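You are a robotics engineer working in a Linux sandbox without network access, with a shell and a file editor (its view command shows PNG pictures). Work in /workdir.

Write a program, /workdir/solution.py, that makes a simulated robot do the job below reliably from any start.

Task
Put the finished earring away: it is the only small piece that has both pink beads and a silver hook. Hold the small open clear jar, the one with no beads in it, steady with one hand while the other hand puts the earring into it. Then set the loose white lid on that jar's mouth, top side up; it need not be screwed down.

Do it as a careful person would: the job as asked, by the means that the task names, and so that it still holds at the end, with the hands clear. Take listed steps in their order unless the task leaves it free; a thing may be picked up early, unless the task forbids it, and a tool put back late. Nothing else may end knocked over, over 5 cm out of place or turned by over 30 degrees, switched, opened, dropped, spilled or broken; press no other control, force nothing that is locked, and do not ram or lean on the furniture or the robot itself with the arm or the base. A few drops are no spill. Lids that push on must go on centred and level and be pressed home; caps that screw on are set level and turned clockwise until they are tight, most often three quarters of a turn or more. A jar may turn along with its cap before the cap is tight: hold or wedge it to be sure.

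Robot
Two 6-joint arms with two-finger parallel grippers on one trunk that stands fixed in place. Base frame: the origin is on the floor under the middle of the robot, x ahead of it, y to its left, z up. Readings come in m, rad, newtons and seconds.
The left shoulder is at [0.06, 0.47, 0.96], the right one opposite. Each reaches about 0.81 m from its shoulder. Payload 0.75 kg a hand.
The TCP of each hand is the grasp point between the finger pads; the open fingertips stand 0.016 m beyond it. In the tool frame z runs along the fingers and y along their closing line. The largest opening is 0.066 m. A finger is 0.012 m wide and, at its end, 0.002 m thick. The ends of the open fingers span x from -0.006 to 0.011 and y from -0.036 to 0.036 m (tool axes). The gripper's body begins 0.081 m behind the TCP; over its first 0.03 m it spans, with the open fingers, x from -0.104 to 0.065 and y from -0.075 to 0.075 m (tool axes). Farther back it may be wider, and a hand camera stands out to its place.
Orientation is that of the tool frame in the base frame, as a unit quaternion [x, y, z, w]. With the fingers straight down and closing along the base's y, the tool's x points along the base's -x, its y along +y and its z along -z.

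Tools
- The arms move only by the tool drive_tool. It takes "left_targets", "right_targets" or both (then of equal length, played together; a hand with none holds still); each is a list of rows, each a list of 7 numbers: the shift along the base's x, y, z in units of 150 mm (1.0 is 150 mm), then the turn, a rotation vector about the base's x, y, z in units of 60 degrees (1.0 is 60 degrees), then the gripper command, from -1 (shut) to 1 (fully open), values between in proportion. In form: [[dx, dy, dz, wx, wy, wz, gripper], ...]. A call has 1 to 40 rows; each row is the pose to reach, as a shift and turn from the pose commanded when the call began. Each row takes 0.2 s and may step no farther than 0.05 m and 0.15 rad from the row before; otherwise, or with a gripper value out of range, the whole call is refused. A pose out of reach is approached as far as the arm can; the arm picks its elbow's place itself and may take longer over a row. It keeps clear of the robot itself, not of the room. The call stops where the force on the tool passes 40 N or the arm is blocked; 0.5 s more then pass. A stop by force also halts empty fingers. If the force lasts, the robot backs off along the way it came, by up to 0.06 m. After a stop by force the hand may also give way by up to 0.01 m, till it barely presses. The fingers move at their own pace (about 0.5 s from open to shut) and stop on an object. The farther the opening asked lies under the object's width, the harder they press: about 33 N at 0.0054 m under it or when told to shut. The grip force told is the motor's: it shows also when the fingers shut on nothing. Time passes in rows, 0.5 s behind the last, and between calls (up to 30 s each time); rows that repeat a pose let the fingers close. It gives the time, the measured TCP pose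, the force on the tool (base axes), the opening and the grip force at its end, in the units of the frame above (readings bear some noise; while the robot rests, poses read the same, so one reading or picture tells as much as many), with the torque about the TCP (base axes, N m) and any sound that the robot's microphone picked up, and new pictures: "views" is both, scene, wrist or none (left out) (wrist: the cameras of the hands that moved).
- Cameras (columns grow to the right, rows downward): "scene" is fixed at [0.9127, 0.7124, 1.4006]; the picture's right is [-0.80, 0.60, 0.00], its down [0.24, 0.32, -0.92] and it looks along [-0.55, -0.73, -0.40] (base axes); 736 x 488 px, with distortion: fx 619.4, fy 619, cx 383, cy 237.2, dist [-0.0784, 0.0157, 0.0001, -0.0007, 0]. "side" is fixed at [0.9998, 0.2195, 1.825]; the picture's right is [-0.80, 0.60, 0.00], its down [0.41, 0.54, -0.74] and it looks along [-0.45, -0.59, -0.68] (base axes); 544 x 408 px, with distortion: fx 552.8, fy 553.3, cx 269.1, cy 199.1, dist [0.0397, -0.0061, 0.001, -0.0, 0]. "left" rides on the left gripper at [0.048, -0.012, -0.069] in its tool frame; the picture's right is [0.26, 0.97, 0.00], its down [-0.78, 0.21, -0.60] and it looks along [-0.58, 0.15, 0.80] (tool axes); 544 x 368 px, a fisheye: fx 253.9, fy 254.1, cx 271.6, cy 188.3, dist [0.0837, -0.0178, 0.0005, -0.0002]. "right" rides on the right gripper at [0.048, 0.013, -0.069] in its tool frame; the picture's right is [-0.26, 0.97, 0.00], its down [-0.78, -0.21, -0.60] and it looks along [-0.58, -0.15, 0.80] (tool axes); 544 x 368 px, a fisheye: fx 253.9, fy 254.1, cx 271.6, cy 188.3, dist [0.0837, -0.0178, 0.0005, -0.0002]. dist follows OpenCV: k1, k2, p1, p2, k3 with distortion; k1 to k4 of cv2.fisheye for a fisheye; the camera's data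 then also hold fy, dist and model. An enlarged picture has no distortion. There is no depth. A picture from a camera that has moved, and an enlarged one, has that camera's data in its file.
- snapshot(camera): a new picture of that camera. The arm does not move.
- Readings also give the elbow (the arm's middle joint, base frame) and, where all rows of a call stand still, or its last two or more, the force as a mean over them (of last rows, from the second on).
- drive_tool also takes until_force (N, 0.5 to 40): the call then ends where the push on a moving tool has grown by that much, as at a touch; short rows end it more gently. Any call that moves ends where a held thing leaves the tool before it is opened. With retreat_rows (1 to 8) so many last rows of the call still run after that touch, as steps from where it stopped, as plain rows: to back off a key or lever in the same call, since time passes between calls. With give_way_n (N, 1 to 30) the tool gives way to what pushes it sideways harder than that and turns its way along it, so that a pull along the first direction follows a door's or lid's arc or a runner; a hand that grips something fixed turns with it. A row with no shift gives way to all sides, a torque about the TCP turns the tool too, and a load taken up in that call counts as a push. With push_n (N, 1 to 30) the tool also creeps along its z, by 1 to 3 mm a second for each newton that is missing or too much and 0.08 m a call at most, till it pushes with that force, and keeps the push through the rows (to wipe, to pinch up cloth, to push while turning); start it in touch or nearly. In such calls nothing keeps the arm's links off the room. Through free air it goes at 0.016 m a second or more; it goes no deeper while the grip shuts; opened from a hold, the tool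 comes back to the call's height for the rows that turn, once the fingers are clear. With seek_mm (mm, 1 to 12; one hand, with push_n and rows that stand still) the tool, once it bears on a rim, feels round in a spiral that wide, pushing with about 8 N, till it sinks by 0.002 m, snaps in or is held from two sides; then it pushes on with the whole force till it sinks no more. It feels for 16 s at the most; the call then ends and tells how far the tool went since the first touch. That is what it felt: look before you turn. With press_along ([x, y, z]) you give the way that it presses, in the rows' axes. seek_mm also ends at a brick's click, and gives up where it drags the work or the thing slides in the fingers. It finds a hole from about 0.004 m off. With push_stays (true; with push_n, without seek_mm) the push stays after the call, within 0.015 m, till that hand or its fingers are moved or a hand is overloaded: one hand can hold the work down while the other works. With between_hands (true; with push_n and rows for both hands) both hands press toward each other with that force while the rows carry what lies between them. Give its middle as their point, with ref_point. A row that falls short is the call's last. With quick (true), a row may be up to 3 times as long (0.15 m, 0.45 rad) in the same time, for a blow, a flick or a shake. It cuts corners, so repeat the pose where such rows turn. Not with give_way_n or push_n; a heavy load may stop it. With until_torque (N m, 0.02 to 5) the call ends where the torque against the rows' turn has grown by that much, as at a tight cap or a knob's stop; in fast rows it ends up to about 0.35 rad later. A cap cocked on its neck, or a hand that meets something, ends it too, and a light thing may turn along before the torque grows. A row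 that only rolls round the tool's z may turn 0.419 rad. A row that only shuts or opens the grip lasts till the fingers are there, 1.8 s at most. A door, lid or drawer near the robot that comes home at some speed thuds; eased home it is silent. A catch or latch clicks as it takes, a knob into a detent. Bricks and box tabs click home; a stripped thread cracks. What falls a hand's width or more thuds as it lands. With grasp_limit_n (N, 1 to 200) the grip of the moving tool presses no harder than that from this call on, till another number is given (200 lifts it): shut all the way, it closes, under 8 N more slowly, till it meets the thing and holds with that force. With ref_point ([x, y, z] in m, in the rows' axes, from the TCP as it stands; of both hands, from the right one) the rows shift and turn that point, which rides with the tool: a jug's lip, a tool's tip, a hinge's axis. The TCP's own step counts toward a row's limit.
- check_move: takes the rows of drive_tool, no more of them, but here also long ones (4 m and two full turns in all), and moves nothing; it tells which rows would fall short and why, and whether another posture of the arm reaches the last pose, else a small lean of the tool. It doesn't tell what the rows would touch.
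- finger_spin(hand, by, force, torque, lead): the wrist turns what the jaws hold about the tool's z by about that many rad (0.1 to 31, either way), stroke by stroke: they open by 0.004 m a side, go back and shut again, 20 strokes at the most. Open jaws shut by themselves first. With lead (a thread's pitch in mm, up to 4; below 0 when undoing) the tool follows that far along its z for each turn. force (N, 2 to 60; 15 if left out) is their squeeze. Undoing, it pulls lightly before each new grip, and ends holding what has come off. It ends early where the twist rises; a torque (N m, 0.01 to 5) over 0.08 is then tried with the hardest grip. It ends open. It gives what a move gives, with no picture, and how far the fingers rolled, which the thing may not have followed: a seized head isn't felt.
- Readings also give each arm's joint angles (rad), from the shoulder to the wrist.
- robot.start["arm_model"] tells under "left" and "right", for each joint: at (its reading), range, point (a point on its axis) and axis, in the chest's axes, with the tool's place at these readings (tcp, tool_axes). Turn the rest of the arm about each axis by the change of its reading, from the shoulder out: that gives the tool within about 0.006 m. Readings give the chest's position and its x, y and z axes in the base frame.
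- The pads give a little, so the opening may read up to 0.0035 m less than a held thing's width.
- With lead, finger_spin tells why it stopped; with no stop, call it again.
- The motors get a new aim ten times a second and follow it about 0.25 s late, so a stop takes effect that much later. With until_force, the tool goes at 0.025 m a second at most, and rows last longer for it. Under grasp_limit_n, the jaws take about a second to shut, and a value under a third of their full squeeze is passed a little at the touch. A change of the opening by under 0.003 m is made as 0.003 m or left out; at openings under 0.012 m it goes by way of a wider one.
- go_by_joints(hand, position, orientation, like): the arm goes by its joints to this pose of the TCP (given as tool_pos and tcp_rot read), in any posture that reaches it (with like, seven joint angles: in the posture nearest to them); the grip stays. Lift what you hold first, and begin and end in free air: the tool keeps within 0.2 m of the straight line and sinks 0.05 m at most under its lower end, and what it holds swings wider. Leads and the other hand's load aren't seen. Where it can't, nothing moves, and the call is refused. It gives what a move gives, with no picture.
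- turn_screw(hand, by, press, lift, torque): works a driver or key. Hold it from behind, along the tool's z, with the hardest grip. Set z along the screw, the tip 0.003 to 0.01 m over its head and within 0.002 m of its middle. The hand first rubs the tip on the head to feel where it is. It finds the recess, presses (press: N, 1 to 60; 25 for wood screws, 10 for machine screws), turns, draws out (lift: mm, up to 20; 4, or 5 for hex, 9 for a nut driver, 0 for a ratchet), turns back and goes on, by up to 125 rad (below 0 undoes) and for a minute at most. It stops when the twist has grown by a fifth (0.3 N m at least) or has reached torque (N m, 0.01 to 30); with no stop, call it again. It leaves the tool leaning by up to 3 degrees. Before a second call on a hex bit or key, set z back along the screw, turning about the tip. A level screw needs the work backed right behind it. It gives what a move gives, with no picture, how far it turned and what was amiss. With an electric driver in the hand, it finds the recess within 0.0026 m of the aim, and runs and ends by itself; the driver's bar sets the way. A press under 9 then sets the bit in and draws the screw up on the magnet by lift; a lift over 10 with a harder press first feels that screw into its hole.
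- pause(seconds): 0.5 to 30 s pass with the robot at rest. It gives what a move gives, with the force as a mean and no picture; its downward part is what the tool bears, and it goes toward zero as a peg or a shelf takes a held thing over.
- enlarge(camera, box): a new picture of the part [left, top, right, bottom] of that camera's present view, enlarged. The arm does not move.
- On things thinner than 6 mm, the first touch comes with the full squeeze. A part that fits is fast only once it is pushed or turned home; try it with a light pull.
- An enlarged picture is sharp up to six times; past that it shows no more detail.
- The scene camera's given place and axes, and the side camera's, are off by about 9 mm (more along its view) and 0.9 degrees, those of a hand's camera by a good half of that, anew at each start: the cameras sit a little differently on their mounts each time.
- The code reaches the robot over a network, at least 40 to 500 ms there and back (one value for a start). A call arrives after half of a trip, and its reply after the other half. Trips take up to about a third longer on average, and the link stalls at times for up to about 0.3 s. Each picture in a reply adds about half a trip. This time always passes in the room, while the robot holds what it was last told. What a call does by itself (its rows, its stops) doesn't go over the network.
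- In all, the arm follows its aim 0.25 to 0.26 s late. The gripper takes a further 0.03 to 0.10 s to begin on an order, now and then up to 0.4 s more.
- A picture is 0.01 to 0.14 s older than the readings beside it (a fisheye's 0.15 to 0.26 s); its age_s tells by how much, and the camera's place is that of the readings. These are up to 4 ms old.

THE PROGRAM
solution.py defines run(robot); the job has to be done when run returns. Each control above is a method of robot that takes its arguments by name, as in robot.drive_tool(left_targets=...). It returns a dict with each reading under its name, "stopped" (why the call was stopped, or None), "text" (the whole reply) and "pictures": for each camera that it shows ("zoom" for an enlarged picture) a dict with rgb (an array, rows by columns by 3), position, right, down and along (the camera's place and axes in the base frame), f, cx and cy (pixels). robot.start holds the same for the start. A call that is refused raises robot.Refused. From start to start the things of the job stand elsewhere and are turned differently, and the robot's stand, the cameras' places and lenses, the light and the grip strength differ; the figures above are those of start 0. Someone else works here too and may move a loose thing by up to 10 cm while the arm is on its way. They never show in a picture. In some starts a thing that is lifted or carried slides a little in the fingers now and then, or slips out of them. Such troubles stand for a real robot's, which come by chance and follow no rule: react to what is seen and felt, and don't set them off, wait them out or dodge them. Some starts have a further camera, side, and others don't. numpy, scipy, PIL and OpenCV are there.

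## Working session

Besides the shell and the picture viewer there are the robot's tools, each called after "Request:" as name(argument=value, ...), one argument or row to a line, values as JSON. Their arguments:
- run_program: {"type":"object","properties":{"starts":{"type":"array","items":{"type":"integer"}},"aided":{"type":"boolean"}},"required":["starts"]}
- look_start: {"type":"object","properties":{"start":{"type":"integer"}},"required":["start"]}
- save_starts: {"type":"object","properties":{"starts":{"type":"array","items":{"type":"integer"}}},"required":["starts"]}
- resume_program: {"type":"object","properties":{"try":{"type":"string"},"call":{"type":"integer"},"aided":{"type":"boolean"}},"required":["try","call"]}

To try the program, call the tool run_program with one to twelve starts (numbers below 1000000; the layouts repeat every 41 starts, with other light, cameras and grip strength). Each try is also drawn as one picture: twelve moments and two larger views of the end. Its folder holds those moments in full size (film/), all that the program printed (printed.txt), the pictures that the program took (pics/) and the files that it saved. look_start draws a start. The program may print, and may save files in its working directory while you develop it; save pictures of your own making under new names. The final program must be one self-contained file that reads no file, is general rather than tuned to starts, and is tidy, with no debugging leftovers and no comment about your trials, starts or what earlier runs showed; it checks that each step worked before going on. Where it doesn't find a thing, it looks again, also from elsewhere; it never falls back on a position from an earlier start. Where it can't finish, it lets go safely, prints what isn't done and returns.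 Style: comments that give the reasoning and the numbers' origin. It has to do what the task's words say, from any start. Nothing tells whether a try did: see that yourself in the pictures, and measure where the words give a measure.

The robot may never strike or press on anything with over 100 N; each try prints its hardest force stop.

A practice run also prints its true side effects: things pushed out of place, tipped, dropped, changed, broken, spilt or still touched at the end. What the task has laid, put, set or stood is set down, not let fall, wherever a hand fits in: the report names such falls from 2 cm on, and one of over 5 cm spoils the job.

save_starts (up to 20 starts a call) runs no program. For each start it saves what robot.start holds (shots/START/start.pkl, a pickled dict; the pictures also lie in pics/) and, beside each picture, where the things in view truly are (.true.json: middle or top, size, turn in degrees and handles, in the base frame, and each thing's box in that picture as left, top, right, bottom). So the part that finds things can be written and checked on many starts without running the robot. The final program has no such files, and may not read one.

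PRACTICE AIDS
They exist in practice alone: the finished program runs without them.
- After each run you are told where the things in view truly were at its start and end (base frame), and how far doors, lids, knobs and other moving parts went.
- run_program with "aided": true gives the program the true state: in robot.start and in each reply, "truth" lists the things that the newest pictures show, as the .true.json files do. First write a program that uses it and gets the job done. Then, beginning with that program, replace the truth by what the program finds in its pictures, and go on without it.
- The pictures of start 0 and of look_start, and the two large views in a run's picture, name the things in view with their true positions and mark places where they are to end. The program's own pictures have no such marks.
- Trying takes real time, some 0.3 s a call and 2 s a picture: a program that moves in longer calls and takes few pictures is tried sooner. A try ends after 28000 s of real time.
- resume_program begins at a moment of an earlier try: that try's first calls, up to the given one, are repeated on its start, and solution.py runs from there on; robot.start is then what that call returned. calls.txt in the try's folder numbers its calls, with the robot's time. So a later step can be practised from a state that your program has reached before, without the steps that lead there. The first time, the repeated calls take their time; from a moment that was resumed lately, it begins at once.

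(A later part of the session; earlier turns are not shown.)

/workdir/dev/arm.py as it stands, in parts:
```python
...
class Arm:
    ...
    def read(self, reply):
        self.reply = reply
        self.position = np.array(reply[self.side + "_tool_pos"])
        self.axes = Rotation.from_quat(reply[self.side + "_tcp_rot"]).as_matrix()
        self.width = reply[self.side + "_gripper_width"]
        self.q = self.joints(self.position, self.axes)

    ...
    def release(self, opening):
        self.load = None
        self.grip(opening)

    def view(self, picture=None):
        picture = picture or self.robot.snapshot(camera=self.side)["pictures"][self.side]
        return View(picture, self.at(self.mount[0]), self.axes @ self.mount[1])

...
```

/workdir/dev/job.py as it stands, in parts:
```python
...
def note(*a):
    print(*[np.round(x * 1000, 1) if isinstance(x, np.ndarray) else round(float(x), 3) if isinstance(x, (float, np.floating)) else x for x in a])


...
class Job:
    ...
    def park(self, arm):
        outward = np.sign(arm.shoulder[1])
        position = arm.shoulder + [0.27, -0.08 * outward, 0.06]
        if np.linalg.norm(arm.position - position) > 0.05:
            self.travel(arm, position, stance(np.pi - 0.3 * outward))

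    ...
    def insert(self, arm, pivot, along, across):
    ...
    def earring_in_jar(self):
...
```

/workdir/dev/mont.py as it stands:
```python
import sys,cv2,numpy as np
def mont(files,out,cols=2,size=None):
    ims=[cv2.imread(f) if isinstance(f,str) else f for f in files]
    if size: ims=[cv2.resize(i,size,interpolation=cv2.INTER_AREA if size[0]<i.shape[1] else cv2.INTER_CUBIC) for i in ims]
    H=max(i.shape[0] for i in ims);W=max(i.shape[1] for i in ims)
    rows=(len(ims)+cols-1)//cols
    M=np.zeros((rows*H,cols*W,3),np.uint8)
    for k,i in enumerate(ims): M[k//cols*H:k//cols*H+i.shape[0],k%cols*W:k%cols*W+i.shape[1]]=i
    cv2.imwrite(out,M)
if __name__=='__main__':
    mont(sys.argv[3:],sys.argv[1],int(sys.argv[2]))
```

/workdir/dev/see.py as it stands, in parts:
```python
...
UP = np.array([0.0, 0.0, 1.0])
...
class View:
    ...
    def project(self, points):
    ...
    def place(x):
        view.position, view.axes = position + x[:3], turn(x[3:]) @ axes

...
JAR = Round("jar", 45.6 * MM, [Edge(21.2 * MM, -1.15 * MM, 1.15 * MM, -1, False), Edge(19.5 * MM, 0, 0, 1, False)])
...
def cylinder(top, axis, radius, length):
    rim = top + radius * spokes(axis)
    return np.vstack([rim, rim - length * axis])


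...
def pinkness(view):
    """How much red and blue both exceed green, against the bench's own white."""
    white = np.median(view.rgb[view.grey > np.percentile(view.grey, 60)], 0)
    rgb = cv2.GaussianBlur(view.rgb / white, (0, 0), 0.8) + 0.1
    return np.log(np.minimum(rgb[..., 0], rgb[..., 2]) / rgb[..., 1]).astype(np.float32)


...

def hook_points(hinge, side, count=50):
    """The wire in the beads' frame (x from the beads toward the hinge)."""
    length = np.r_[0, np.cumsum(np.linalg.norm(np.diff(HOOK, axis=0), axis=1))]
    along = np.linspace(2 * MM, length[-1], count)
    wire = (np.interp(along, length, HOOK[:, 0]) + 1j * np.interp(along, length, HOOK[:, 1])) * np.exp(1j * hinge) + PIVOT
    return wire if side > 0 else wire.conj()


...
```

```bash
cd /workdir && cat dev/job.py
```

```text
from arm import *

JAR_TOP = 58 * MM
NECK = JAR_TOP - JAR.height
MOUTH = 17 * MM
TIPS = np.array([3.7 * MM, 0, TIP])
CARRY = BENCH + 0.105
HEIGHTS = {"jar": JAR.height, "lid": LID.height, "earring": BEAD}


def note(*a):
    print(*[np.round(x * 1000, 1) if isinstance(x, np.ndarray) else round(float(x), 3) if isinstance(x, (float, np.floating)) else x for x in a])


def level(v):
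    return unit(v * [1, 1, 0])


def on_level(view, point, height):
    return view.position + (point - view.position) * (height - view.position[2]) / (point - view.position)[2]


def find_rounds(view, thing, around, half, count=3, hidden=(), depth=0.025):
    """(likeness, fit) of the best matches, the best first."""
    image = log_image(view, hidden)
    fits = [(score, fit_round(view, image, thing, centre)) for centre, score in round_candidates(view, image, thing, around, half, count)]
    return sorted([(score * fit.quality, fit) for score, fit in fits if abs(fit.centre[2] - around[2]) < depth], key=lambda match: -match[0])


def sightings(view):
    """For each thing, (likeness, place) of what looks like it in a wide picture."""
    middle = on_level(view, view.position + view.axes @ [0, -0.3, 1], BENCH)
    jars, lids = ([(likeness, on_level(view, fit.centre, BENCH + thing.height)) for likeness, fit in
                   find_rounds(view, thing, middle + thing.height * UP, 0.3, 7, depth=0.045)] for thing in (JAR, LID))
    spots = pink_spots(view, middle + BEAD * UP, 0.3)
    return {
        "jar": [(v, p) for v, p in jars if v > 0.09 and not any(w > 0.5 and apart(p, q) < 0.04 for w, q in lids)],
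        "lid": [(v, p) for v, p in lids if v > 0.25 and not any(w > 0.2 and apart(p, q) < 0.04 for w, q in jars)],
        "earring": [(np.exp(-abs(np.log(area * strength / 5.3e-6))) / sum(apart(centre, s[0]) < 0.1 for s in spots), centre)
                    for centre, _, area, strength in spots if area * strength > 2e-6]}


def best(options):
    options = [o for o in options if np.isfinite(o[0])]
    if not options:
        raise Trouble("no pose in reach")
    return min(options, key=lambda o: o[0])[1:]


def shortfall(value, wanted, least):
    """A cost: 0 from the wanted value up, 1 at the least one, infinite below."""
    return np.inf if value < least else (max(0, wanted - value) / (wanted - least)) ** 2


def deepest(axes, pivot):
    """Where, from the middle of the jar's rim, the fingertips get lowest with the opened fingers clear of the neck."""
    fingers = (finger_points(0.011, np.arange(0, 0.04, 0.002)) - TIPS) @ axes.T
    way = level(axes[:, 2] + 0.01 * axes[:, 0])
    for depth in np.arange(14, -8, -1) * MM:
        options = []
        for shift in np.arange(-8, 9) * MM:
            points = fingers + shift * way - depth * UP
            inward = MOUTH - np.hypot(points[:, 0], points[:, 1])
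            gap = np.where(points[:, 2] < 0, inward, np.hypot(np.maximum(inward, 0), points[:, 2])).min()
            if gap > 2.5 * MM and apart(pivot, -shift * way) < 9 * MM:
                options.append((-gap, shift * way - depth * UP))
        if options:
            return best(options)[0]
    return 8 * MM * UP - pivot * [1, 1, 0]


class Job:
    def __init__(self, robot):
        self.arms = [Arm(robot, "left"), Arm(robot, "right")]
        self.hints = {name: [] for name in HEIGHTS}
        self.place = {}
        for arm in self.arms:
            self.observe(arm.view(arm.lens))

    def nearest(self, point):
        return min(self.arms, key=lambda arm: (arm.load is not None, apart(arm.shoulder, point)))

    def other(self, arm):
        return self.arms[arm is self.arms[0]]

    def posts(self, *names):
        return [(self.place[n] + (NECK * UP if n == "jar" else 0), 23 * MM) for n in names if n in self.place]

    # ---- getting about
    def rise(self, arm, height=CARRY):
        if arm.at(TIPS)[2] < height - 0.008:
            arm.line(arm.position + (height - arm.at(TIPS)[2]) * UP)

    def travel(self, arm, position, axes):
        self.rise(arm)
        arm.swing(position, axes)

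    def park(self, arm):
        outward = np.sign(arm.shoulder[1])
        position = arm.shoulder + [0.27, -0.08 * outward, 0.06]
        if np.linalg.norm(arm.position - position) > 0.05:
            self.travel(arm, position, stance(np.pi - 0.3 * outward))

    def hover(self, arm, point, aside=0):
        """Puts the point into the part of the camera's picture that the fingers leave free."""
        offset = arm.mount[0] + 0.2 * unit(np.array([-0.15, 0, 1]))
        options = []
        for lean in range(0, 60, 5):
            for facing in range(-90, 120, 30):
                axes = stance(bearing(arm.shoulder - point) + facing * DEG, lean * DEG)
                position = point - axes @ offset
                position[2] = max(position[2], CARRY + TIP)
                options.append((lean / 30 + abs(facing - aside) / 90 + shortfall(arm.margin(position, axes), 0.2, 0.03), position, axes))
        pose = best(options)
        self.park(self.other(arm))
        if not arm.load:
            arm.opening = 0.066
        self.travel(arm, *pose)

    # ---- looking
    def observe(self, view):
        seen = sightings(view)
        for name, found in seen.items():
            note(' observe', name, *[x for f in found[:4] for x in f])
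            self.hints[name] += [(likeness, p) for likeness, p in found if min(apart(arm.shoulder, p) for arm in self.arms) < 0.7]
        return seen

    def measure_round(self, arm, thing, guess):
        fits = find_rounds(arm.close_view(guess, 0.055), thing, guess, 0.06)
        note(' measure', arm.side, thing.name, *[x for v, f in fits[:1] for x in (f.centre, f.axis, f.quality, v)], [round(float(f.quality), 2) for _, f in fits[1:]])
        if not fits or fits[0][1].quality < 0.55:
            raise Trouble(f"the {thing.name} is not where it was")
        self.place[thing.name] = fits[0][1].centre
        return fits[0][1]

    def measure_earring(self, arm, guess, strict=False):
        view = arm.close_view(guess, 0.05)
        hidden = [cylinder(top, UP, radius + MM, top[2] - BENCH) for top, radius in self.posts("jar")] if strict else ()
        fits = []
        for centre, angle, _, _ in pink_spots(view, guess, 0.03):
            cover, stray, direction, side = fit_hook(view, centre, angle, hidden)
            note(' measure earring', centre, cover, stray, direction, side)
            fits.append((2.5 * stray * strict - cover, centre, direction, side))
        if not fits or min(fit[0] for fit in fits) > (-0.62 if strict else -0.4):
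            raise Trouble("no pink beads on a hook here")
        self.place["earring"], direction, side = best(fits)
        return self.place["earring"], direction, side

    def confirm(self, name, guess):
        arm = self.nearest(guess)
        for _ in range(3):
            self.hover(arm, guess)
            near = [(apart(p, guess) - 0.1 * likeness, p) for likeness, p in self.observe(arm.view())[name] if apart(p, guess) < 0.13]
            seen = best(near)[0] if near else guess
            if apart(seen, guess) < 0.035:
                break
            guess = seen
        if name == "earring":
            return self.measure_earring(arm, seen, strict=True)
        return self.measure_round(arm, JAR if name == "jar" else LID, seen)

    def surveys(self):
        for lean in (0, 20):
            for angle in (50, 10, -30, -65):
                for arm in self.arms[::-1]:
                    way = -np.sign(arm.shoulder[1]) * angle * DEG
                    if not arm.load:
                        yield arm, arm.shoulder + 0.42 * heading(way) + 0.04 * UP, stance(way + np.pi, lean * DEG)

    def find(self, name):
        """Looks closely at the likeliest place; where that fails, surveys the bench from one pose after another."""
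        if name in self.place:
            self.hints[name] = [(9, np.r_[self.place.pop(name)[:2], BENCH + HEIGHTS[name]])]
        tried = []
        for survey in [None, *self.surveys()]:
            if survey:
                arm, position, axes = survey
                self.park(self.other(arm))
                arm.opening = 0.066
                self.travel(arm, position, axes)
                self.observe(arm.view())
            for _ in range(2):
                hints = [(-likeness, p) for likeness, p in self.hints[name] if all(apart(p, q) > 0.03 for q in tried)]
                if hints:
                    tried += best(hints)
                    with suppress(Trouble):
                        return self.confirm(name, tried[-1])
        raise Trouble(f"the {name} was not found")

    # ---- the earring
    def plan_pick(self, arm, centre, direction):
        outline = hand_points(0.018)
        options = []
        for flip, lean, skew, sway in product((0, 1), range(-20, 35, 5), (0, 12, -12, 24, -24), (0, 10, -10)):
            tilt = lean * DEG * (1 if flip else -1)
            axes = stance(direction + flip * np.pi + skew * DEG, tilt, sway * DEG)
            point = TIPS + [np.clip(tilt / (25 * DEG), -1, 1) * 3.8 * MM, 0, 0]
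            position = centre - BEAD * UP - axes @ point
            cost = ((25 - lean) / 40) ** 2 + 0.3 * flip + (skew / 20) ** 2 + (sway / 10) ** 2
            cost += shortfall(arm.margin(position, axes, 0.1), 0.2, 0.03)
            cost += 3 * shortfall(clearance(position + outline @ axes.T, self.posts("jar", "lid")), 0.015, 0.002)
            options.append((cost, axes, point, (flip, lean, skew, sway, round(float(cost), 2))))
        note('pick plan', best(options)[2])
        return best(options)[:2]

    def pick_earring(self):
        centre, planned, side = self.find("earring")
        arm = self.nearest(centre)
        axes, point = self.plan_pick(arm, centre, planned)
        arm.opening = 0.018
        self.travel(arm, centre + 0.1 * UP - axes @ point, axes)
        for height in (0.035, 0.008):
            centre, direction, side = self.measure_earring(arm, centre)
            arm.place(point, centre + height * UP, about(2, direction - planned) @ axes, 2 * MM)
        centre, direction, side = self.measure_earring(arm, centre)
        for _ in range(4):
            grasp = about(2, direction - planned) @ axes
            if not arm.touch_down(point, centre - 0.025 * UP, grasp):
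                raise Trouble("the bench was not felt")
            centre, direction, side = self.measure_earring(arm, np.r_[centre[:2], arm.at(point)[2] + BEAD])
            off = about(2, -direction) @ (centre - arm.at(point))
            note(' floor', arm.at(point), off)
            if abs(off[0]) < 1.6 * MM and abs(off[1]) < 3.5 * MM:
                break
            arm.line(arm.position + 0.008 * UP)
            arm.place(point, centre + 0.005 * UP, grasp)
        arm.grip(0, 12)
        note(' width', arm.width)
        arm.take("earring", 3 * MM, 8 * MM)
        pivot = point + arm.axes.T @ (BEAD * UP + PIVOT * heading(direction))
        along, across = (arm.axes.T @ heading(direction + angle) for angle in (0, -side * np.pi / 2))
        self.rise(arm)
        return arm, pivot, along, across

    def step_aside(self, arm):
        spot = arm.at(TIPS)
        outward = np.sign(arm.shoulder[1])
        spot[1] = outward * max(outward * spot[1], outward * self.place["jar"][1] + 0.2)
        stances = [stance(bearing(arm.shoulder - spot), lean * DEG) for lean in range(0, 50, 5)]
        axes, = best([(k / 4 + shortfall(arm.margin(spot - a @ TIPS, a), 0.3, 0.03), a) for k, a in enumerate(stances)])
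        self.travel(arm, spot - axes @ TIPS, axes)

    def hold_jar(self, holder):
        point = TIPS - [0, 0, 7 * MM]
        ring = self.place["jar"]
        outline = hand_points(0.066)
        options = []
        for aside, lean in product(range(-80, 85, 10), (50, 55, 60)):
            axes = stance(bearing(holder.shoulder - ring) + aside * DEG, lean * DEG)
            position = ring - 0.022 * UP - axes @ point
            cost = ((lean - 55) / 10) ** 2 + (aside / 60) ** 2 + shortfall(holder.margin(position, axes, 0.08), 0.25, 0.03)
            cost += 2 * shortfall(clearance(position + outline @ axes.T, self.posts("lid")), 0.025, 0.005)
            cost += 2 * shortfall(axes[:, 2] @ level(self.other(holder).shoulder - ring), 0.5, -0.3)
            options.append((cost, axes, (aside, lean, round(float(cost), 2))))
        axes, plan = best(options)
        note('hold plan', plan)
        back = -level(axes[:, 2])
        holder.opening = 0.066
        self.travel(holder, ring + 0.06 * UP + 0.025 * back - axes @ point, axes)
        for offset in (0.025 * UP + 0.015 * back, -0.022 * UP):
            ring = self.measure_round(holder, JAR, ring).centre
            holder.place(point, ring + offset, axes, 1.5 * MM)
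        holder.grip(0, 8)
        note(' held', holder.width)
        holder.take("jar", 0.040, 0.049)

    def insert(self, arm, pivot, along, across):
        ring, holder = self.place["jar"], self.other(arm)
        other = holder.position + hand_points(0.046) @ holder.axes.T
        outline = hand_points(0.008)
        options = []
        for facing, lean in product(range(0, 360, 10), range(-45, 50, 5)):
            axes = stance(facing * DEG, lean * DEG)
            position = ring + 0.006 * UP - axes @ TIPS
            steep = np.arcsin(-(axes @ along)[2])
            cost = (lean / 30) ** 2 + shortfall(arm.margin(position, axes, 0.06), 0.2, 0.03) + shortfall(steep, 45 * DEG, 10 * DEG)
            if np.isfinite(cost):
                points = position + outline @ axes.T
                gap = np.linalg.norm(points[16:, None] - other[None], axis=2).min()
                cost += 2 * shortfall(gap, 0.04, 0.015) + shortfall(clearance(points, []), 0.03, 0.01)
                options.append((cost, axes, (facing, lean, round(steep / DEG), round(float(gap), 3), round(float(cost), 2))))
        axes, plan = best(options)
        note('insert plan', plan)
        hook = pivot + 4.5 * MM * across
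        self.travel(arm, ring + 0.06 * UP + 0.04 * level(arm.shoulder - ring) - axes @ hook, axes)
        arm.line(ring + 0.058 * UP - axes @ hook, axes)
        ring = self.measure_round(arm, JAR, ring).centre
        arm.place(hook, ring + (NECK + 0.031) * UP, axes)
        fit = self.measure_round(arm, JAR, ring)
        arm.place(hook, fit.centre + (NECK + 0.029) * fit.axis, axes)
        arm.place(hook, fit.centre + (NECK + 0.008) * fit.axis, axes, 2 * MM, step=0.006)
        end = deepest(axes, axes @ (pivot - TIPS))
        note(' deepest', end)
        arm.place(TIPS, fit.centre + NECK * fit.axis + end + MM * axes @ across, axes, 2 * MM, 2, 0.005)
        note(' at', arm.at(TIPS) - fit.centre - NECK * fit.axis)
        holder.view()
        arm.release(0.011)
        arm.line(arm.position + 0.05 * UP)

    def earring_in_jar(self):
        for aside in (0, 60):
            fit = self.find("jar") if not aside else None
            arm = self.nearest(self.place["jar"])
            if aside:
                self.hover(arm, self.place["jar"], aside)
                fit = self.measure_round(arm, JAR, self.place["jar"])
            floor = fit.centre - (JAR.height - 6 * MM) * fit.axis
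            spots = pink_spots(arm.close_view(floor, 0.04), floor, 0.035)
            note(' in jar', *[x for s in spots for x in (s[0] - floor, s[2] * s[3] * 1e6)])
            if any(apart(centre, floor) < 22 * MM for centre, *_ in spots):
                return True
        return False

    def stow_earring(self):
        arm, *grasp = self.pick_earring()
        self.step_aside(arm)
        holder = self.other(arm)
        try:
            self.hold_jar(holder)
        except Trouble as trouble:
            print(trouble)
            self.let_go(holder)
            self.find("jar")
            self.hold_jar(holder)
        self.insert(arm, *grasp)
        self.park(arm)

    # ---- the lid
    def plan_lid(self, arm):
        lid, ring = self.place["lid"], self.place["jar"]
        outline = hand_points(0.06)
        options = []
        for lean in range(15, 50, 5):
            picks, sets = [], []
            for facing in range(0, 360, 10):
                axes = stance(facing * DEG, lean * DEG)
                for target, rise, found in ((lid - 0.006 * UP, 0.09, picks), (ring + 0.008 * UP, 0.05, sets)):
                    position = target - axes @ TIPS
                    cost = shortfall(arm.margin(position, axes, rise), 0.35, 0.03) + 0.15 * np.abs(arm.joints(position, axes)[[3, 5]]).sum()
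                    if found is picks and apart(lid, ring) > 0.02:
                        cost += 3 * shortfall(clearance(position + outline @ axes.T, self.posts("jar")), 0.02, 0.003)
                    found.append((cost, facing))
            options.append((min(picks)[0] + min(sets)[0] + ((lean - 28) / 25) ** 2, lean, min(picks)[1], min(sets)[1]))
        note('lid plan', best(options))
        lean, pick, put = np.array(best(options)) * DEG
        return stance(pick, lean), stance(put, lean)

    def pick_lid(self, arm, axes):
        point = TIPS + [4.8 * MM, 0, 0]
        lid = self.place["lid"]
        arm.opening = 0.062
        self.travel(arm, np.r_[lid[:2], max(CARRY, lid[2] + 0.06)] - axes @ point, axes)
        for height in (0.025, -0.009):
            lid = self.measure_round(arm, LID, lid).centre
            arm.place(point, lid + height * UP - 0.002 * level(axes[:, 0]), axes)
        top, axis = arm.axes.T @ (lid - arm.position) * [1, 0, 1], unit(arm.axes[2] * [1, 0, 1])
        arm.grip(0, 12)
        note(' lid width', arm.width, top, axis)
        arm.take("lid", 0.040, 0.049)
        self.rise(arm, max(CARRY, lid[2] + 0.04))
        return top, axis

    def lid_in_hand(self, arm, view, top, axis):
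        image = log_image(view)
        fits = [fit_round(view, image, SHADED_LID, arm.at(top + shift), arm.axes @ axis, 0.1, arm.axes[:, 1])
                for shift in np.array([[0, 0, 0], [4, 0, 0], [-4, 0, 0], [0, 0, 4], [0, 0, -4]]) * MM]
        fit = max(fits, key=lambda fit: fit.quality)
        note(' in hand', arm.axes.T @ (fit.centre - arm.position), arm.axes.T @ fit.axis, [round(float(f.quality), 2) for f in fits])
        if fit.quality < 0.45:
            raise Trouble("the lid has shifted in the fingers")
        return arm.axes.T @ (fit.centre - arm.position), arm.axes.T @ fit.axis

    def set_lid(self, arm, axes, top, axis):
        ring, upright = self.place["jar"], UP
        self.travel(arm, ring + 0.065 * UP - axes @ top, axes)
        for height in (0.045, 0.03, 0.028):
            view = arm.close_view((ring + arm.at(top)) / 2, 0.052)
            top, axis = self.lid_in_hand(arm, view, top, axis)
            hidden = [cylinder(arm.at(top + MM * axis), arm.axes @ axis, 23.5 * MM, 14 * MM)]
            if height > 0.029:
                fits = find_rounds(view, JAR, ring, 0.05, hidden=hidden)
                if not fits or fits[0][1].quality < 0.5:
                    raise Trouble("the jar is not where it was")
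                ring, upright = fits[0][1][:2]
                note(' ring', ring, upright, fits[0][1].quality)
                axes = turn(np.cross(axes @ axis, upright)) @ axes
            else:
                fit = fit_round(view, log_image(view, hidden), SHADED_JAR, ring, upright, 0.005, search=1.5 * MM)
                note(' ring', fit.centre, fit.axis, fit.quality)
                if fit.quality > 0.6 and np.linalg.norm(fit.centre - ring) < 3 * MM:
                    ring = fit.centre
            arm.place(top, ring + height * upright + OFFSET, axes, 0.7 * MM if height < 0.029 else 1.5 * MM, 5)
            note(' off', arm.at(top) - ring - height * upright)
        self.place["jar"] = ring
        held = arm.touch_down(top, ring + 0.015 * upright + OFFSET - 0.012 * UP, axes, 3 * MM)
        note(' down', held, arm.at(top) - ring - 0.015 * upright * [1, 1, 0])
        arm.close_view(ring, 0.05)
        arm.release(0.06)
        arm.line(arm.position + 0.03 * UP)
        view = arm.close_view(ring, 0.05)
        fits = find_rounds(view, LID, ring + 0.015 * UP, 0.04)
        note(' after', *[x for v, f in fits[:1] for x in (f.centre - ring, f.axis, f.quality)])

    def close_jar(self):
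        self.find("lid")
        arm = self.nearest(self.place["lid"])
        pick, put = self.plan_lid(arm)
        self.set_lid(arm, put, *self.pick_lid(arm, pick))

    def let_go(self, arm):
        if arm.load == "jar":
            arm.release(0.066)
            arm.line(arm.position + 0.07 * UP - 0.02 * level(arm.axes[:, 2]))
        self.rise(arm)


OFFSET = np.zeros(3)


def run(robot):
    job = Job(robot)
    job.find("jar")
    job.find("lid")
    job.stow_earring()
    for arm in job.arms:
        job.let_go(arm)
    note('IN JAR', job.earring_in_jar())
    job.close_jar()
    for arm in job.arms:
        job.park(arm)
```

```bash
cd /workdir && cat dev/data.py dev/pics.py dev/t12.py dev/summ.py; ls runs; tail -40 runs/014_start10/printed.txt; ls runs/014_start10 runs/014_start10/pics | head -100
```

```text
from see import *
import pickle,glob,json,os
from scipy.spatial.transform import Rotation as R
np.set_printoptions(precision=4,suppress=True,linewidth=200)
def tool(r,h): return np.array(r[h+'_tool_pos']),R.from_quat(r[h+'_tcp_rot']).as_matrix()
def mounts(s):
    M={}
    for h in ('left','right'):
        p,Rt=tool(s,h);c=s['pictures'][h]
        M[h]=calibrate_mount(c,Rt.T@(c['position']-p),Rt.T@picture_axes(c),s[h+'_gripper_width'])
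    return M
def hview(c,r,h,M):
    p,Rt=tool(r,h);v=View(c,p+Rt@M[h][0],Rt@M[h][1]);v.tool=(p,Rt);v.width=r[h+'_gripper_width'];return v
def starts():
    for i in sorted(int(x) for x in os.listdir('shots')):
        s=pickle.load(open(f'shots/{i}/start.pkl','rb'));T={}
        for c in s['pictures']:
            for t in json.load(open(f'shots/{i}/pics/000_{c}.true.json'))['things']: T.setdefault(t['name'],np.array(t['centre']))
        yield i,s,T
def logviews(f):
    log=pickle.load(open(f,'rb'));M=mounts(log[0]);T={}
    for r in log:
        for t in r.get('truth',[]): T[t['name']]=np.array(t['centre'])
        if 'tag' not in r: continue
        k=list(r['pictures'])[0]
        if k!='zoom': h=k;last=r
        yield r['tag'],h,hview(r['pictures'][k],last,h,M),dict(T)
def recs(pat):
    for f in sorted(glob.glob(f'runs/{pat}*/rec.pkl')):
        for k,r in enumerate(pickle.load(open(f,'rb'))):
            v=View(r['picture'],r['position'],r['axes']);v.tool=r['tool'];v.width=r['width'];v.side=r['side'];v.stack=r['stack'];v.place=r['place']
            yield f.split('/')[1],k,v
def ground(v,z):
    c=v.axes@np.r_[(np.array(v.rgb.shape[1::-1])/2-v.centre)/v.f,1]
    return v.position+c*(z-v.position[2])/c[2]
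import sys,glob,cv2,numpy as np,os
from mont import mont
d=glob.glob(f'runs/{sys.argv[1]}*')[0]
fs=sorted(glob.glob(d+'/pics/*.png'))
sel=eval('fs['+sys.argv[2]+']') if ':' in sys.argv[2] else [f for f in fs if int(os.path.basename(f)[:3]) in eval(sys.argv[2]+',')]
S=int(sys.argv[4]) if len(sys.argv)>4 else 400
ims=[]
for f in sel:
    i=cv2.imread(f);k=S/max(i.shape[:2]);i=cv2.resize(i,None,fx=k,fy=k,interpolation=cv2.INTER_AREA)
    cv2.putText(i,os.path.basename(f)[:-4],(4,14),0,0.5,(0,0,255),1);ims.append(i)
mont(ims,'v/a.png',int(sys.argv[3]) if len(sys.argv)>3 else 4)
from data import *
from mont import mont
import sys
ims=[]
def draw(im,f,k=2):
    found,agree,model=f.debug
    for p in model: cv2.circle(im,tuple(np.rint((p+0.5)*k-0.5).astype(int)),0,(255,0,0),-1)
    for p,a in zip(found,agree): cv2.circle(im,tuple(np.rint((p+0.5)*k-0.5).astype(int)),1,(0,200,0) if a>0.3 else (0,0,255),-1)
for run,k,v in recs(sys.argv[1]):
    p,Rt=v.tool
    if v.stack[1]=='pick_lid' and v.width>0.05: top=Rt.T@(v.place['lid']-p)*[1,0,1];ax=Rt.T@UP;ax[1]=0;ax=unit(ax);print('pre',top*1000,ax)
    if v.stack[1] in('pick_lid','set_lid') and v.width<0.05:
        img=log_image(v)
        F=[fit_round(v,img,SHADED_LID,p+Rt@(top+np.array([dx,0,dz])*MM),Rt@ax,0.1,Rt[:,1]) for dx,dz in((0,0),(3,0),(-3,0),(0,3),(0,-3))]
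        f=max(F,key=lambda f:f.quality)
        print(run,k,'lid',(Rt.T@(f.centre-p)*1000).round(1),np.degrees(np.arcsin((Rt.T@f.axis)[:2])).round(1),[round(float(g.quality),2) for g in F])
        g=np.clip((v.grey-np.median(v.grey))*4+128,0,255).astype(np.uint8);im=cv2.resize(cv2.cvtColor(g,8),None,fx=2,fy=2,interpolation=cv2.INTER_CUBIC);draw(im,f)
        if v.stack[1]=='set_lid':
            img=log_image(v,[cylinder(f.centre+MM*f.axis,f.axis,23.5*MM,14*MM)])
            F=[fit_round(v,img,JAR,c) for c,sc in round_candidates(v,img,JAR,v.place['jar'],0.05,3)]
            r=max(F,key=lambda f:f.quality);draw(im,r)
            print('     ring',(r.centre*1000).round(1),np.degrees(r.axis[:2]).round(1),round(r.seen,2),[round(float(g.quality),2) for g in F],'lid-ring',((f.centre-r.centre)*1000).round(1),np.degrees(f.axis[:2]).round(1))
        ims.append(im[100:1050,200:900])
mont([ims[0],ims[1],ims[-1]],'v/a.png',3,(560,760))
import pickle,json,numpy as np,os
for i in sorted(int(x) for x in os.listdir('shots')):
    s=pickle.load(open(f'shots/{i}/start.pkl','rb'))
    th={}
    for c in s['pictures']:
        for t in json.load(open(f'shots/{i}/pics/000_{c}.true.json'))['things']:
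            th.setdefault(t['name'],t)
    g=lambda n:(th[n]['centre'][:2] if n in th else None)
    print(i,'side' in s['pictures'],'jar',g('spare bead jar'),'lid',g('jar lid'),'ear',g('bead earring'),'drop',g('bead drop'),'pl',g('round-nose pliers'),'cam',s['pictures']['scene']['position'].round(2), th['jar lid']['foot_top_z'])
004_start1
005_start3
006_start3
007_start16
007_start5
007_start7
008_start3
009_start3
010_start3
011_start38
012_start38
013_start10
013_start13
013_start21
014_start10
pick plan (0, 20, 0, 0, 0.02)
 measure earring [ 512.  -219.9  763. ] 0.92 0.004 0.075 -1
 measure earring [ 513.7 -220.4  763. ] 0.931 0.006 0.065 -1
 measure earring [ 514.3 -220.7  763. ] 0.914 0.007 0.066 -1
 measure earring [ 514.6 -220.6  762.8] 0.914 0.016 0.078 -1
 floor [ 512.  -218.4  759.8] [ 2.5 -2.4  3. ]
 measure earring [ 514.3 -220.3  762.9] 0.908 0.015 0.07 -1
 floor [ 514.1 -219.2  759.9] [ 0.1 -1.1  3. ]
 width 0.005
hold plan (-20, 55, 0.28)
 measure left jar [ 442.1 -118.3  800. ] [ 27.9 -20.8 999.4] 0.8 0.284 [0.53, 0.29]
 measure left jar [ 442.5 -120.   801.2] [ 26.3 -14.9 999.5] 0.823 0.292 [0.42, 0.42]
 held 0.045
insert plan (280, 35, 55, 0.03, 1.71)
 measure right jar [ 449.6 -117.9  807.9] [ 13.1  -3.7 999.9] 0.813 0.348 [0.55, 0.28]
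 measure right jar [ 449.6 -117.8  807.9] [ 16.9  -6.2 999.8] 0.806 0.299 [0.37, 0.3]
 deepest [-1.4  7.9 -5. ]
 at [ 0.6  7.4 -6.1]
 observe jar 0.234 [ 448.5 -120.3  805.6]
 observe lid 0.611 [ 680.7 -326.3  772. ] 0.301 [ 654.1 -408.   772. ]
 observe earring 0.38 [660.5  53.1 763. ] 0.421 [712.   95.8 763. ]
 measure right jar [ 448.1 -119.7  808.3] [ 46.4  -5.3 998.9] 0.715 0.322 [0.31, 0.22]
 in jar
 measure right jar [ 448.2 -120.9  808.3] [-11.2 -76.3 997. ] 0.498 0.219 [0.24]
Traceback (most recent call last):
  File "solution.py", line 20, in run
    try: job.run(robot)
         ~~~~~~~^^^^^^^
  File "/workdir/dev/job.py", line 427, in run
    note('IN JAR', job.earring_in_jar())
                   ~~~~~~~~~~~~~~~~~~^^
  File "/workdir/dev/job.py", line 306, in earring_in_jar
    fit = self.measure_round(arm, JAR, self.place["jar"])
  File "/workdir/dev/job.py", line 132, in measure_round
    raise Trouble(f"the {thing.name} is not where it was")
arm.Trouble: the jar is not where it was
runs/014_start10:
calls.txt
film
film.png
pics
printed.txt
rec.pkl
solution.py

runs/014_start10/pics:
000_left.json
000_left.png
000_right.json
000_right.png
000_scene.json
000_scene.png
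000_side.json
000_side.png
004_right.json
004_right.png
005_zoom.json
005_zoom.png
010_left.json
010_left.png
012_zoom.json
012_zoom.png
016_right.json
016_right.png
018_zoom.json
018_zoom.png
022_zoom.json
022_zoom.png
027_zoom.json
027_zoom.png
029_zoom.json
029_zoom.png
036_zoom.json
036_zoom.png
046_zoom.json
046_zoom.png
054_zoom.json
054_zoom.png
056_zoom.json
056_zoom.png
066_zoom.json
066_zoom.png
069_zoom.json
069_zoom.png
078_left.json
078_left.png
089_right.json
089_right.png
090_zoom.json
090_zoom.png
091_zoom.json
091_zoom.png
094_zoom.json
094_zoom.png
```

```bash
cd /workdir && python dev/pics.py 014 66,69,78,89,90,91,94 3 544
```

```text
(no output)
```

View /workdir/v/a.png

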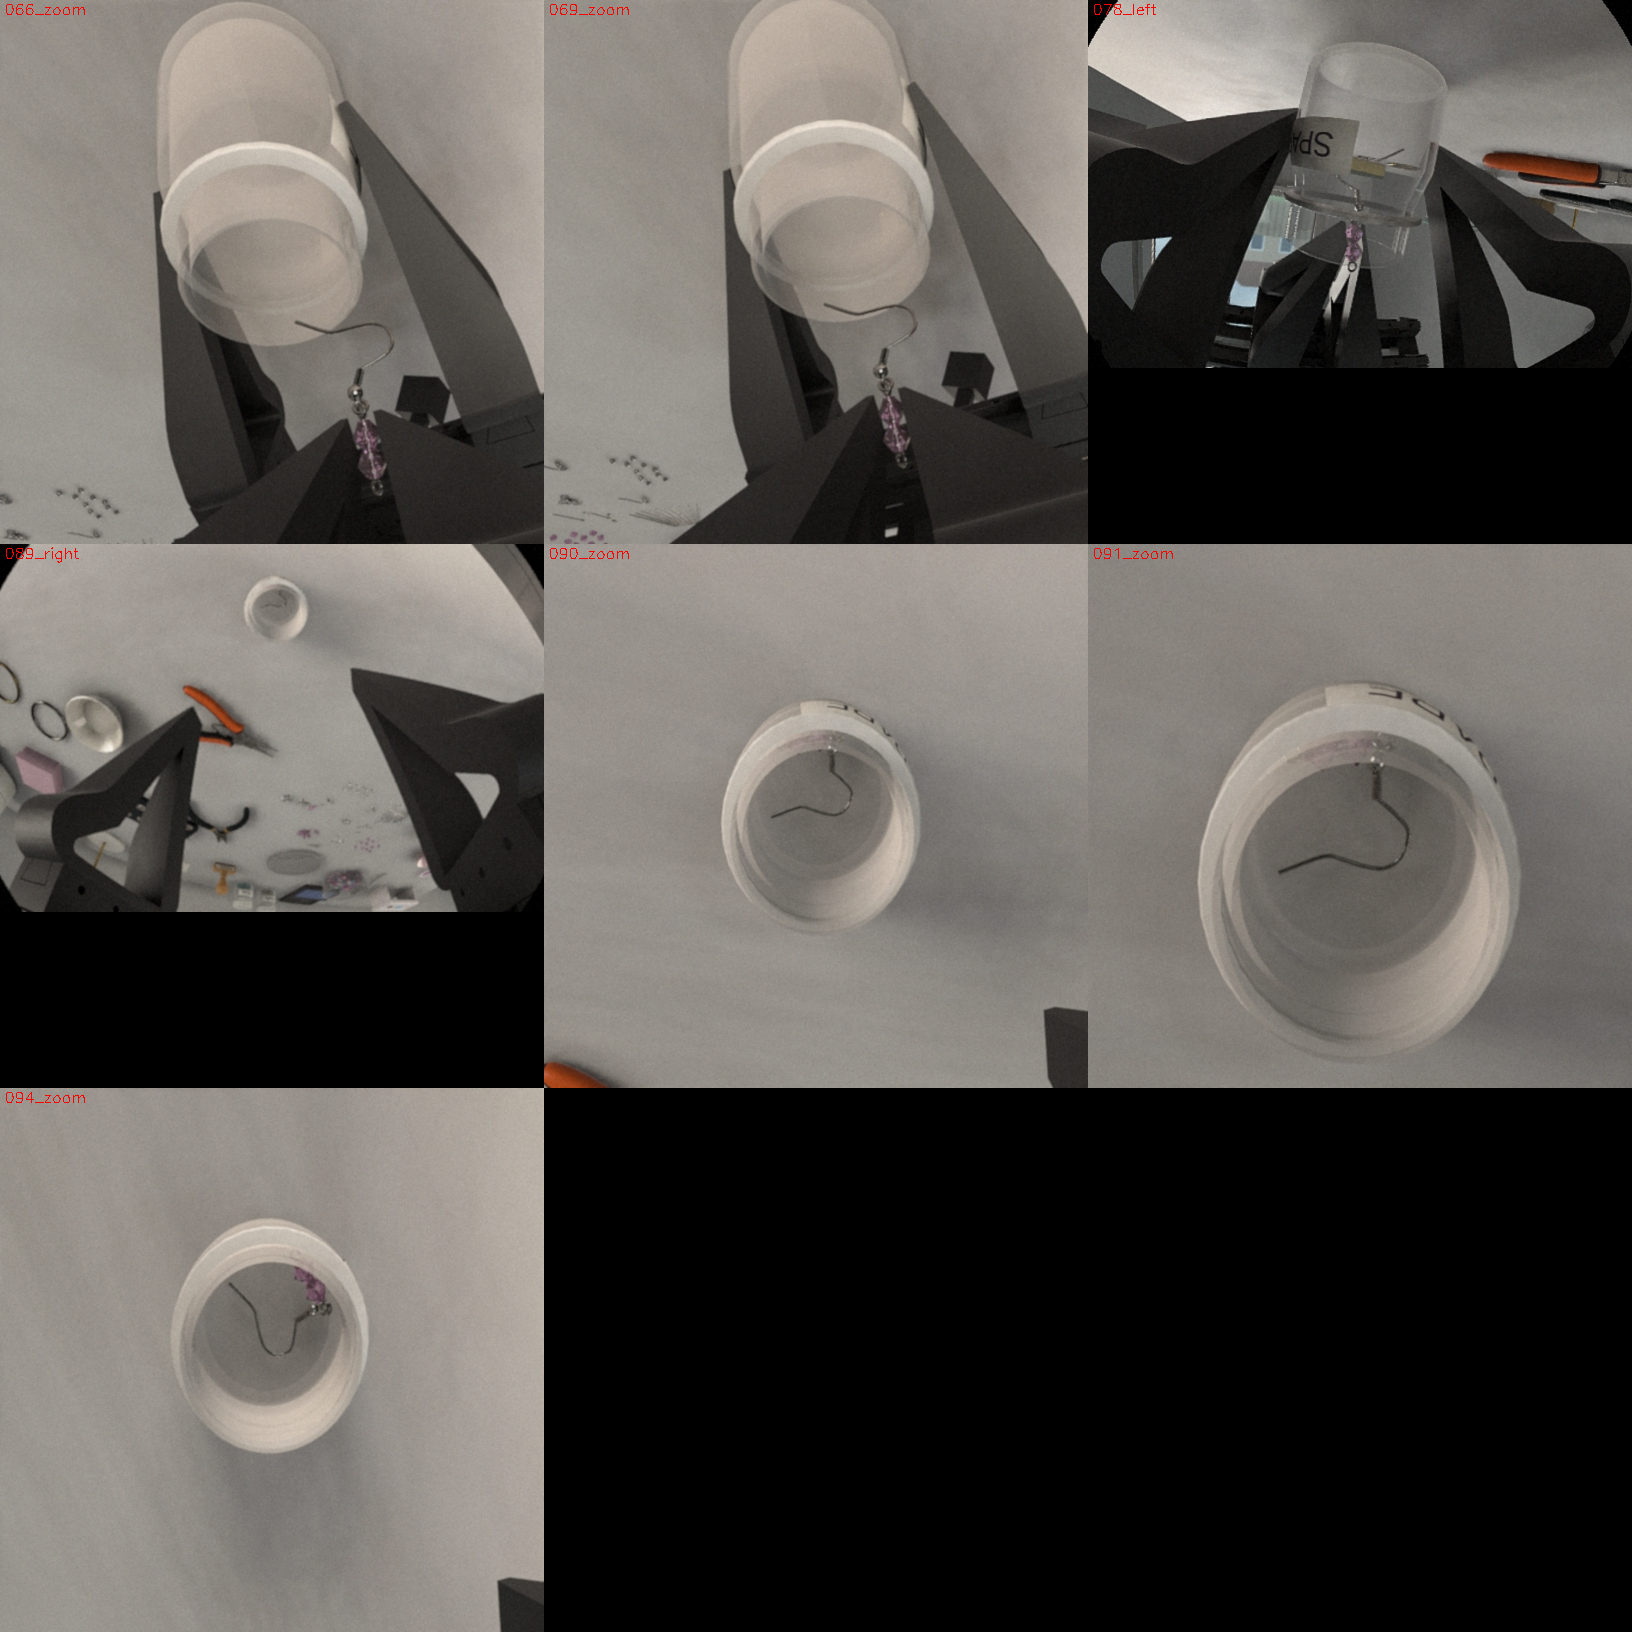

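```bash
cd /workdir && python - <<'E'
import json
seen={}
for c in ('scene','left','right','side'):
    try: T=json.load(open(f'shots/10/pics/000_{c}.true.json'))['things']
    except: continue
    for t in T: seen.setdefault(t['name'],t)
for n,t in seen.items(): print(n,t['centre'],t.get('size'))
E
cat runs/014_start10/calls.txt | head -20; ls shots/10/pics
```

```text
spare bead jar [0.451, -0.116, 0.789] [0.046, 0.046, 0.058]
jar lid [0.48, 0.12, 0.766] [0.045, 0.045, 0.012]
bead drop [0.513, -0.215, 0.763] None
round-nose pliers handle [0.582, -0.105, 0.766] None
round-nose pliers [0.607, -0.102, 0.766] [0.129, 0.033, 0.012]
sorting dish [0.65, -0.25, 0.772] [0.08, 0.078, 0.023]
ear hook [0.655, 0.076, 0.761] [0.021, 0.017, 0.004]
bead link [0.672, 0.063, 0.763] [0.006, 0.019, 0.006]
1 8.4 s drive_tool
2 11.8 s drive_tool
3 12.0 s snapshot
4 14.2 s enlarge
5 19.5 s drive_tool
6 24.4 s drive_tool
7 24.6 s snapshot
8 26.2 s enlarge
9 31.7 s drive_tool
10 36.6 s drive_tool
11 36.7 s snapshot
12 39.0 s enlarge
13 41.1 s drive_tool
14 46.8 s drive_tool
15 46.9 s enlarge
16 49.7 s drive_tool
17 51.4 s drive_tool
18 53.0 s drive_tool
19 53.2 s enlarge
20 55.4 s drive_tool
000_left.json
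000_left.png
000_left.true.json
000_right.json
000_right.png
000_right.true.json
000_scene.json
000_scene.png
000_scene.true.json
000_side.json
000_side.png
000_side.true.json
```

View /workdir/start0/pics/000_side.png

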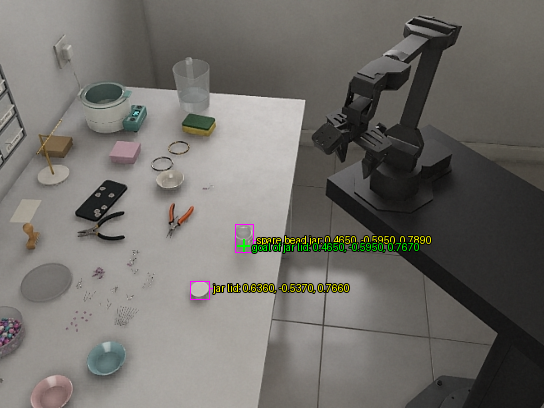

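```bash
cd /workdir && python - <<'E'
s=open('dev/see.py').read()
s=s.replace('''def hook_points(''','''def pink_amount(view, body):
    """Area times pinkness, as for the spots, within the outline of a convex body."""
    mask = cv2.fillConvexPoly(np.zeros(view.grey.shape, np.uint8), cv2.convexHull(view.project(body).astype(np.int32)), 1)
    pink = pinkness(view)[mask > 0]
    return pink[pink > 0.04].sum() * (np.linalg.norm(body.mean(0) - view.position) / view.f[0]) ** 2


def hook_points(''')
open('dev/see.py','w').write(s)
s=open('dev/job.py').read()
s=s.replace('''        holder.view()
        arm.release(0.011)''','''        arm.release(0.011)''')
s=s.replace('''        self.insert(arm, *grasp)
        self.park(arm)
''','''        floor = cylinder(self.place["jar"] - (JAR.height - 0.014) * UP, UP, 0.023, 0.016)
        before = pink_amount(holder.view(), floor)
        self.insert(arm, *grasp)
        note('pink', before * 1e6, pink_amount(holder.view(), floor) * 1e6)
        self.park(arm)
''')
s=s.replace("    note('IN JAR', job.earring_in_jar())\n","")
open('dev/job.py','w').write(s)
E
```

```text
(no output)
```

Request:
run_program(
  starts=[10],
)

```text
start 10: the program ran to its end; ended at 195 s after 90 calls; force stops 0; side effects: none; picture: runs/015_start10/film.png
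truly, at the start (base frame, m): spare bead jar middle [0.451, -0.116, 0.789], turned -101.0 degrees; jar lid middle [0.48, 0.12, 0.766], turned -90.0 degrees; bead drop middle [0.513, -0.215, 0.763], turned to -60.6 degrees (shut -125.0, open 125.0); round-nose pliers handle middle [0.582, -0.105, 0.766], turned to -0.0 degrees (shut 0.0, open 15.0); round-nose pliers middle [0.607, -0.102, 0.766], turned -90.0 degrees; sorting dish middle [0.65, -0.25, 0.772], turned -90.0 degrees; ear hook middle [0.655, 0.076, 0.761], turned -29.0 degrees; ear hook middle [0.643, 0.155, 0.761], turned -35.0 degrees; ear hook middle [0.671, 0.019, 0.761], turned 9.0 degrees; ear hook middle [0.671, 0.05, 0.761], turned -5.0 degrees; ear hook middle [0.67, 0.045, 0.761], turned -92.0 degrees; bead link middle [0.672, 0.063, 0.763], turned 66.0 degrees; ear hook middle [0.67, 0.019, 0.761], turned -166.0 degrees; ear hook middle [0.683, 0.137, 0.761], turned -151.0 degrees
truly, at the end (base frame, m): spare bead jar middle [0.45, -0.116, 0.789], turned -101.0 degrees; bead earring middle [0.446, -0.12, 0.765], turned 117.0 degrees; jar lid middle [0.452, -0.119, 0.821], turned -38.0 degrees; bead drop middle [0.439, -0.125, 0.767], turned to -118.8 degrees (shut -125.0, open 125.0); kitchen scale tare button middle [0.574, 0.565, 0.779], slid to -0.0 (shut 0.0, open 0.002); sorting dish middle [0.63, 0.33, 0.772], turned -90.0 degrees; sponge middle [0.63, -0.53, 0.776]; brass bangle middle [0.67, -0.42, 0.762], turned -90.0 degrees; sorting dish middle [0.65, -0.25, 0.772], turned -90.0 degrees; head pin middle [0.631, 0.213, 0.761], turned 174.0 degrees
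truly, parts that move: bead drop turns from -125 (shut) to 125 (open) degrees: -60.6 at the start, -119.8 to -11 on the way, -118.8 at the end; round-nose pliers handle turns from 0 (shut) to 15 (open) degrees: -0 at the start, -0 to -0 on the way, -0 at the end; flat-nose pliers handle turns from 0 (shut) to 24 (open) degrees: -0 at the start, -0 to -0 on the way, -0 at the end; kitchen scale tare button slides from 0 (shut) to 2 (open) mm: -0 at the start, -0 to -0 on the way, -0 at the end
.7 -327.6  772. ] 0.264 [ 654.6 -407.5  772. ]
 observe earring 0.868 [ 510.  -219.6  763. ] 0.377 [660.6  52.3 763. ] 0.423 [713.3  97.4 763. ]
 measure right jar [ 448.6 -120.1  808.1] [ 48.5 -14.4 998.7] 0.716 0.308 []
 observe jar 0.097 [631.1 331.2 805.6]
 observe lid 0.751 [481.4 132.1 772. ]
 observe earring 0.384 [667.   79.9 763. ] 0.334 [723.5 124.9 763. ] 0.198 [730.7 243.1 763. ] 0.216 [748.  248.2 763. ]
 measure left lid [479.5 133.9 772.6] [-22.1  75.2 996.9] 0.933 0.639 [0.37]
 observe jar 0.384 [ 448.5 -117.2  805.6]
 observe lid 0.609 [ 655.4 -410.5  772. ]
 observe earring 0.972 [ 510.5 -218.2  763. ]
 measure earring [ 511.1 -217.6  763. ] 0.943 0.012 0.101 -1
pick plan (0, 20, 0, 0, 0.02)
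 measure earring [ 512.1 -219.8  763. ] 0.934 0.004 0.08 -1
 measure earring [ 513.9 -220.3  763. ] 0.94 0.005 0.075 -1
 measure earring [ 514.6 -220.4  763. ] 0.921 0.006 0.067 -1
 measure earring [ 514.7 -220.5  762.8] 0.908 0.016 0.072 -1
 floor [ 513.8 -218.7  759.8] [ 0.8 -1.9  3. ]
 width 0.005
hold plan (-20, 55, 0.28)
 measure left jar [ 442.  -118.   800.3] [ 28.2 -20.7 999.4] 0.821 0.286 [0.48, 0.42]
 measure left jar [ 442.4 -120.3  801.6] [ 26.9 -12.6 999.6] 0.806 0.311 [0.37, 0.29]
 held 0.045
insert plan (280, 35, 55, 0.03, 1.69)
 measure right jar [ 448.7 -118.5  808.1] [ 16.   -5.4 999.9] 0.847 0.361 [0.28, 0.32]
 measure right jar [ 449.  -118.3  808. ] [ 14.   -7.  999.9] 0.788 0.292 [0.55, 0.35]
 deepest [-1.4  7.9 -5. ]
 at [ 0.1  8.9 -5.1]
pink 0.0 4.697
 observe jar
 observe lid 0.872 [480.7 133.1 772. ]
 observe earring 0.367 [666.8  80.8 763. ] 0.281 [722.7 126.7 763. ]
 measure left lid [480.3 133.7 774.4] [-17.6  22.2 999.6] 0.944 0.692 [0.31, 0.27]
lid plan (40, 70, 120)
 measure left lid [472.4 127.5 768.3] [ 41.  -27.3 998.8] 0.889 0.299 [0.43, 0.29]
 measure left lid [473.3 121.5 768. ] [ 33.3 -25.9 999.1] 0.878 0.622 [0.43, 0.35]
 lid width 0.044 [3.8 0.  8.3] [-639.3   -0.  -768.9]
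 in hand [ 2.4 -0.   5.9] [-616.2    0.1 -787.6] [0.5, 0.43, 0.55, 0.44, 0.53]
 ring [ 447.  -104.8  805. ] [ 72.2  11.4 997.3] 0.764
 off [ 0.6 -0.6  1.1]
 in hand [ 2.4 -0.   6.2] [-668.5    2.  -743.7] [0.62, 0.44, 0.39, 0.65, 0.58]
 ring [ 449.8 -110.3  799. ] [ 19.9 -35.7 999.2] 0.757
 off [ 0.4 -0.5  1. ]
 in hand [3.1 0.  4.5] [-676.1    2.1 -736.8] [0.54, 0.43, 0.54, 0.54, 0.52]
 ring [ 450.2 -111.7  799.2] [ 17.1 -36.3 999.2] 0.778
 off [ 0.2 -0.1 -0.5]
 down True [ 0.9 -0.4 26.6]
 after [ 3.3 -5.2 20.5] [ 110.2 -220.6  969.1] 0.956
```

```bash
cd /workdir && python dev/pics.py 015 -8: 4 480
```

```text
(no output)
```

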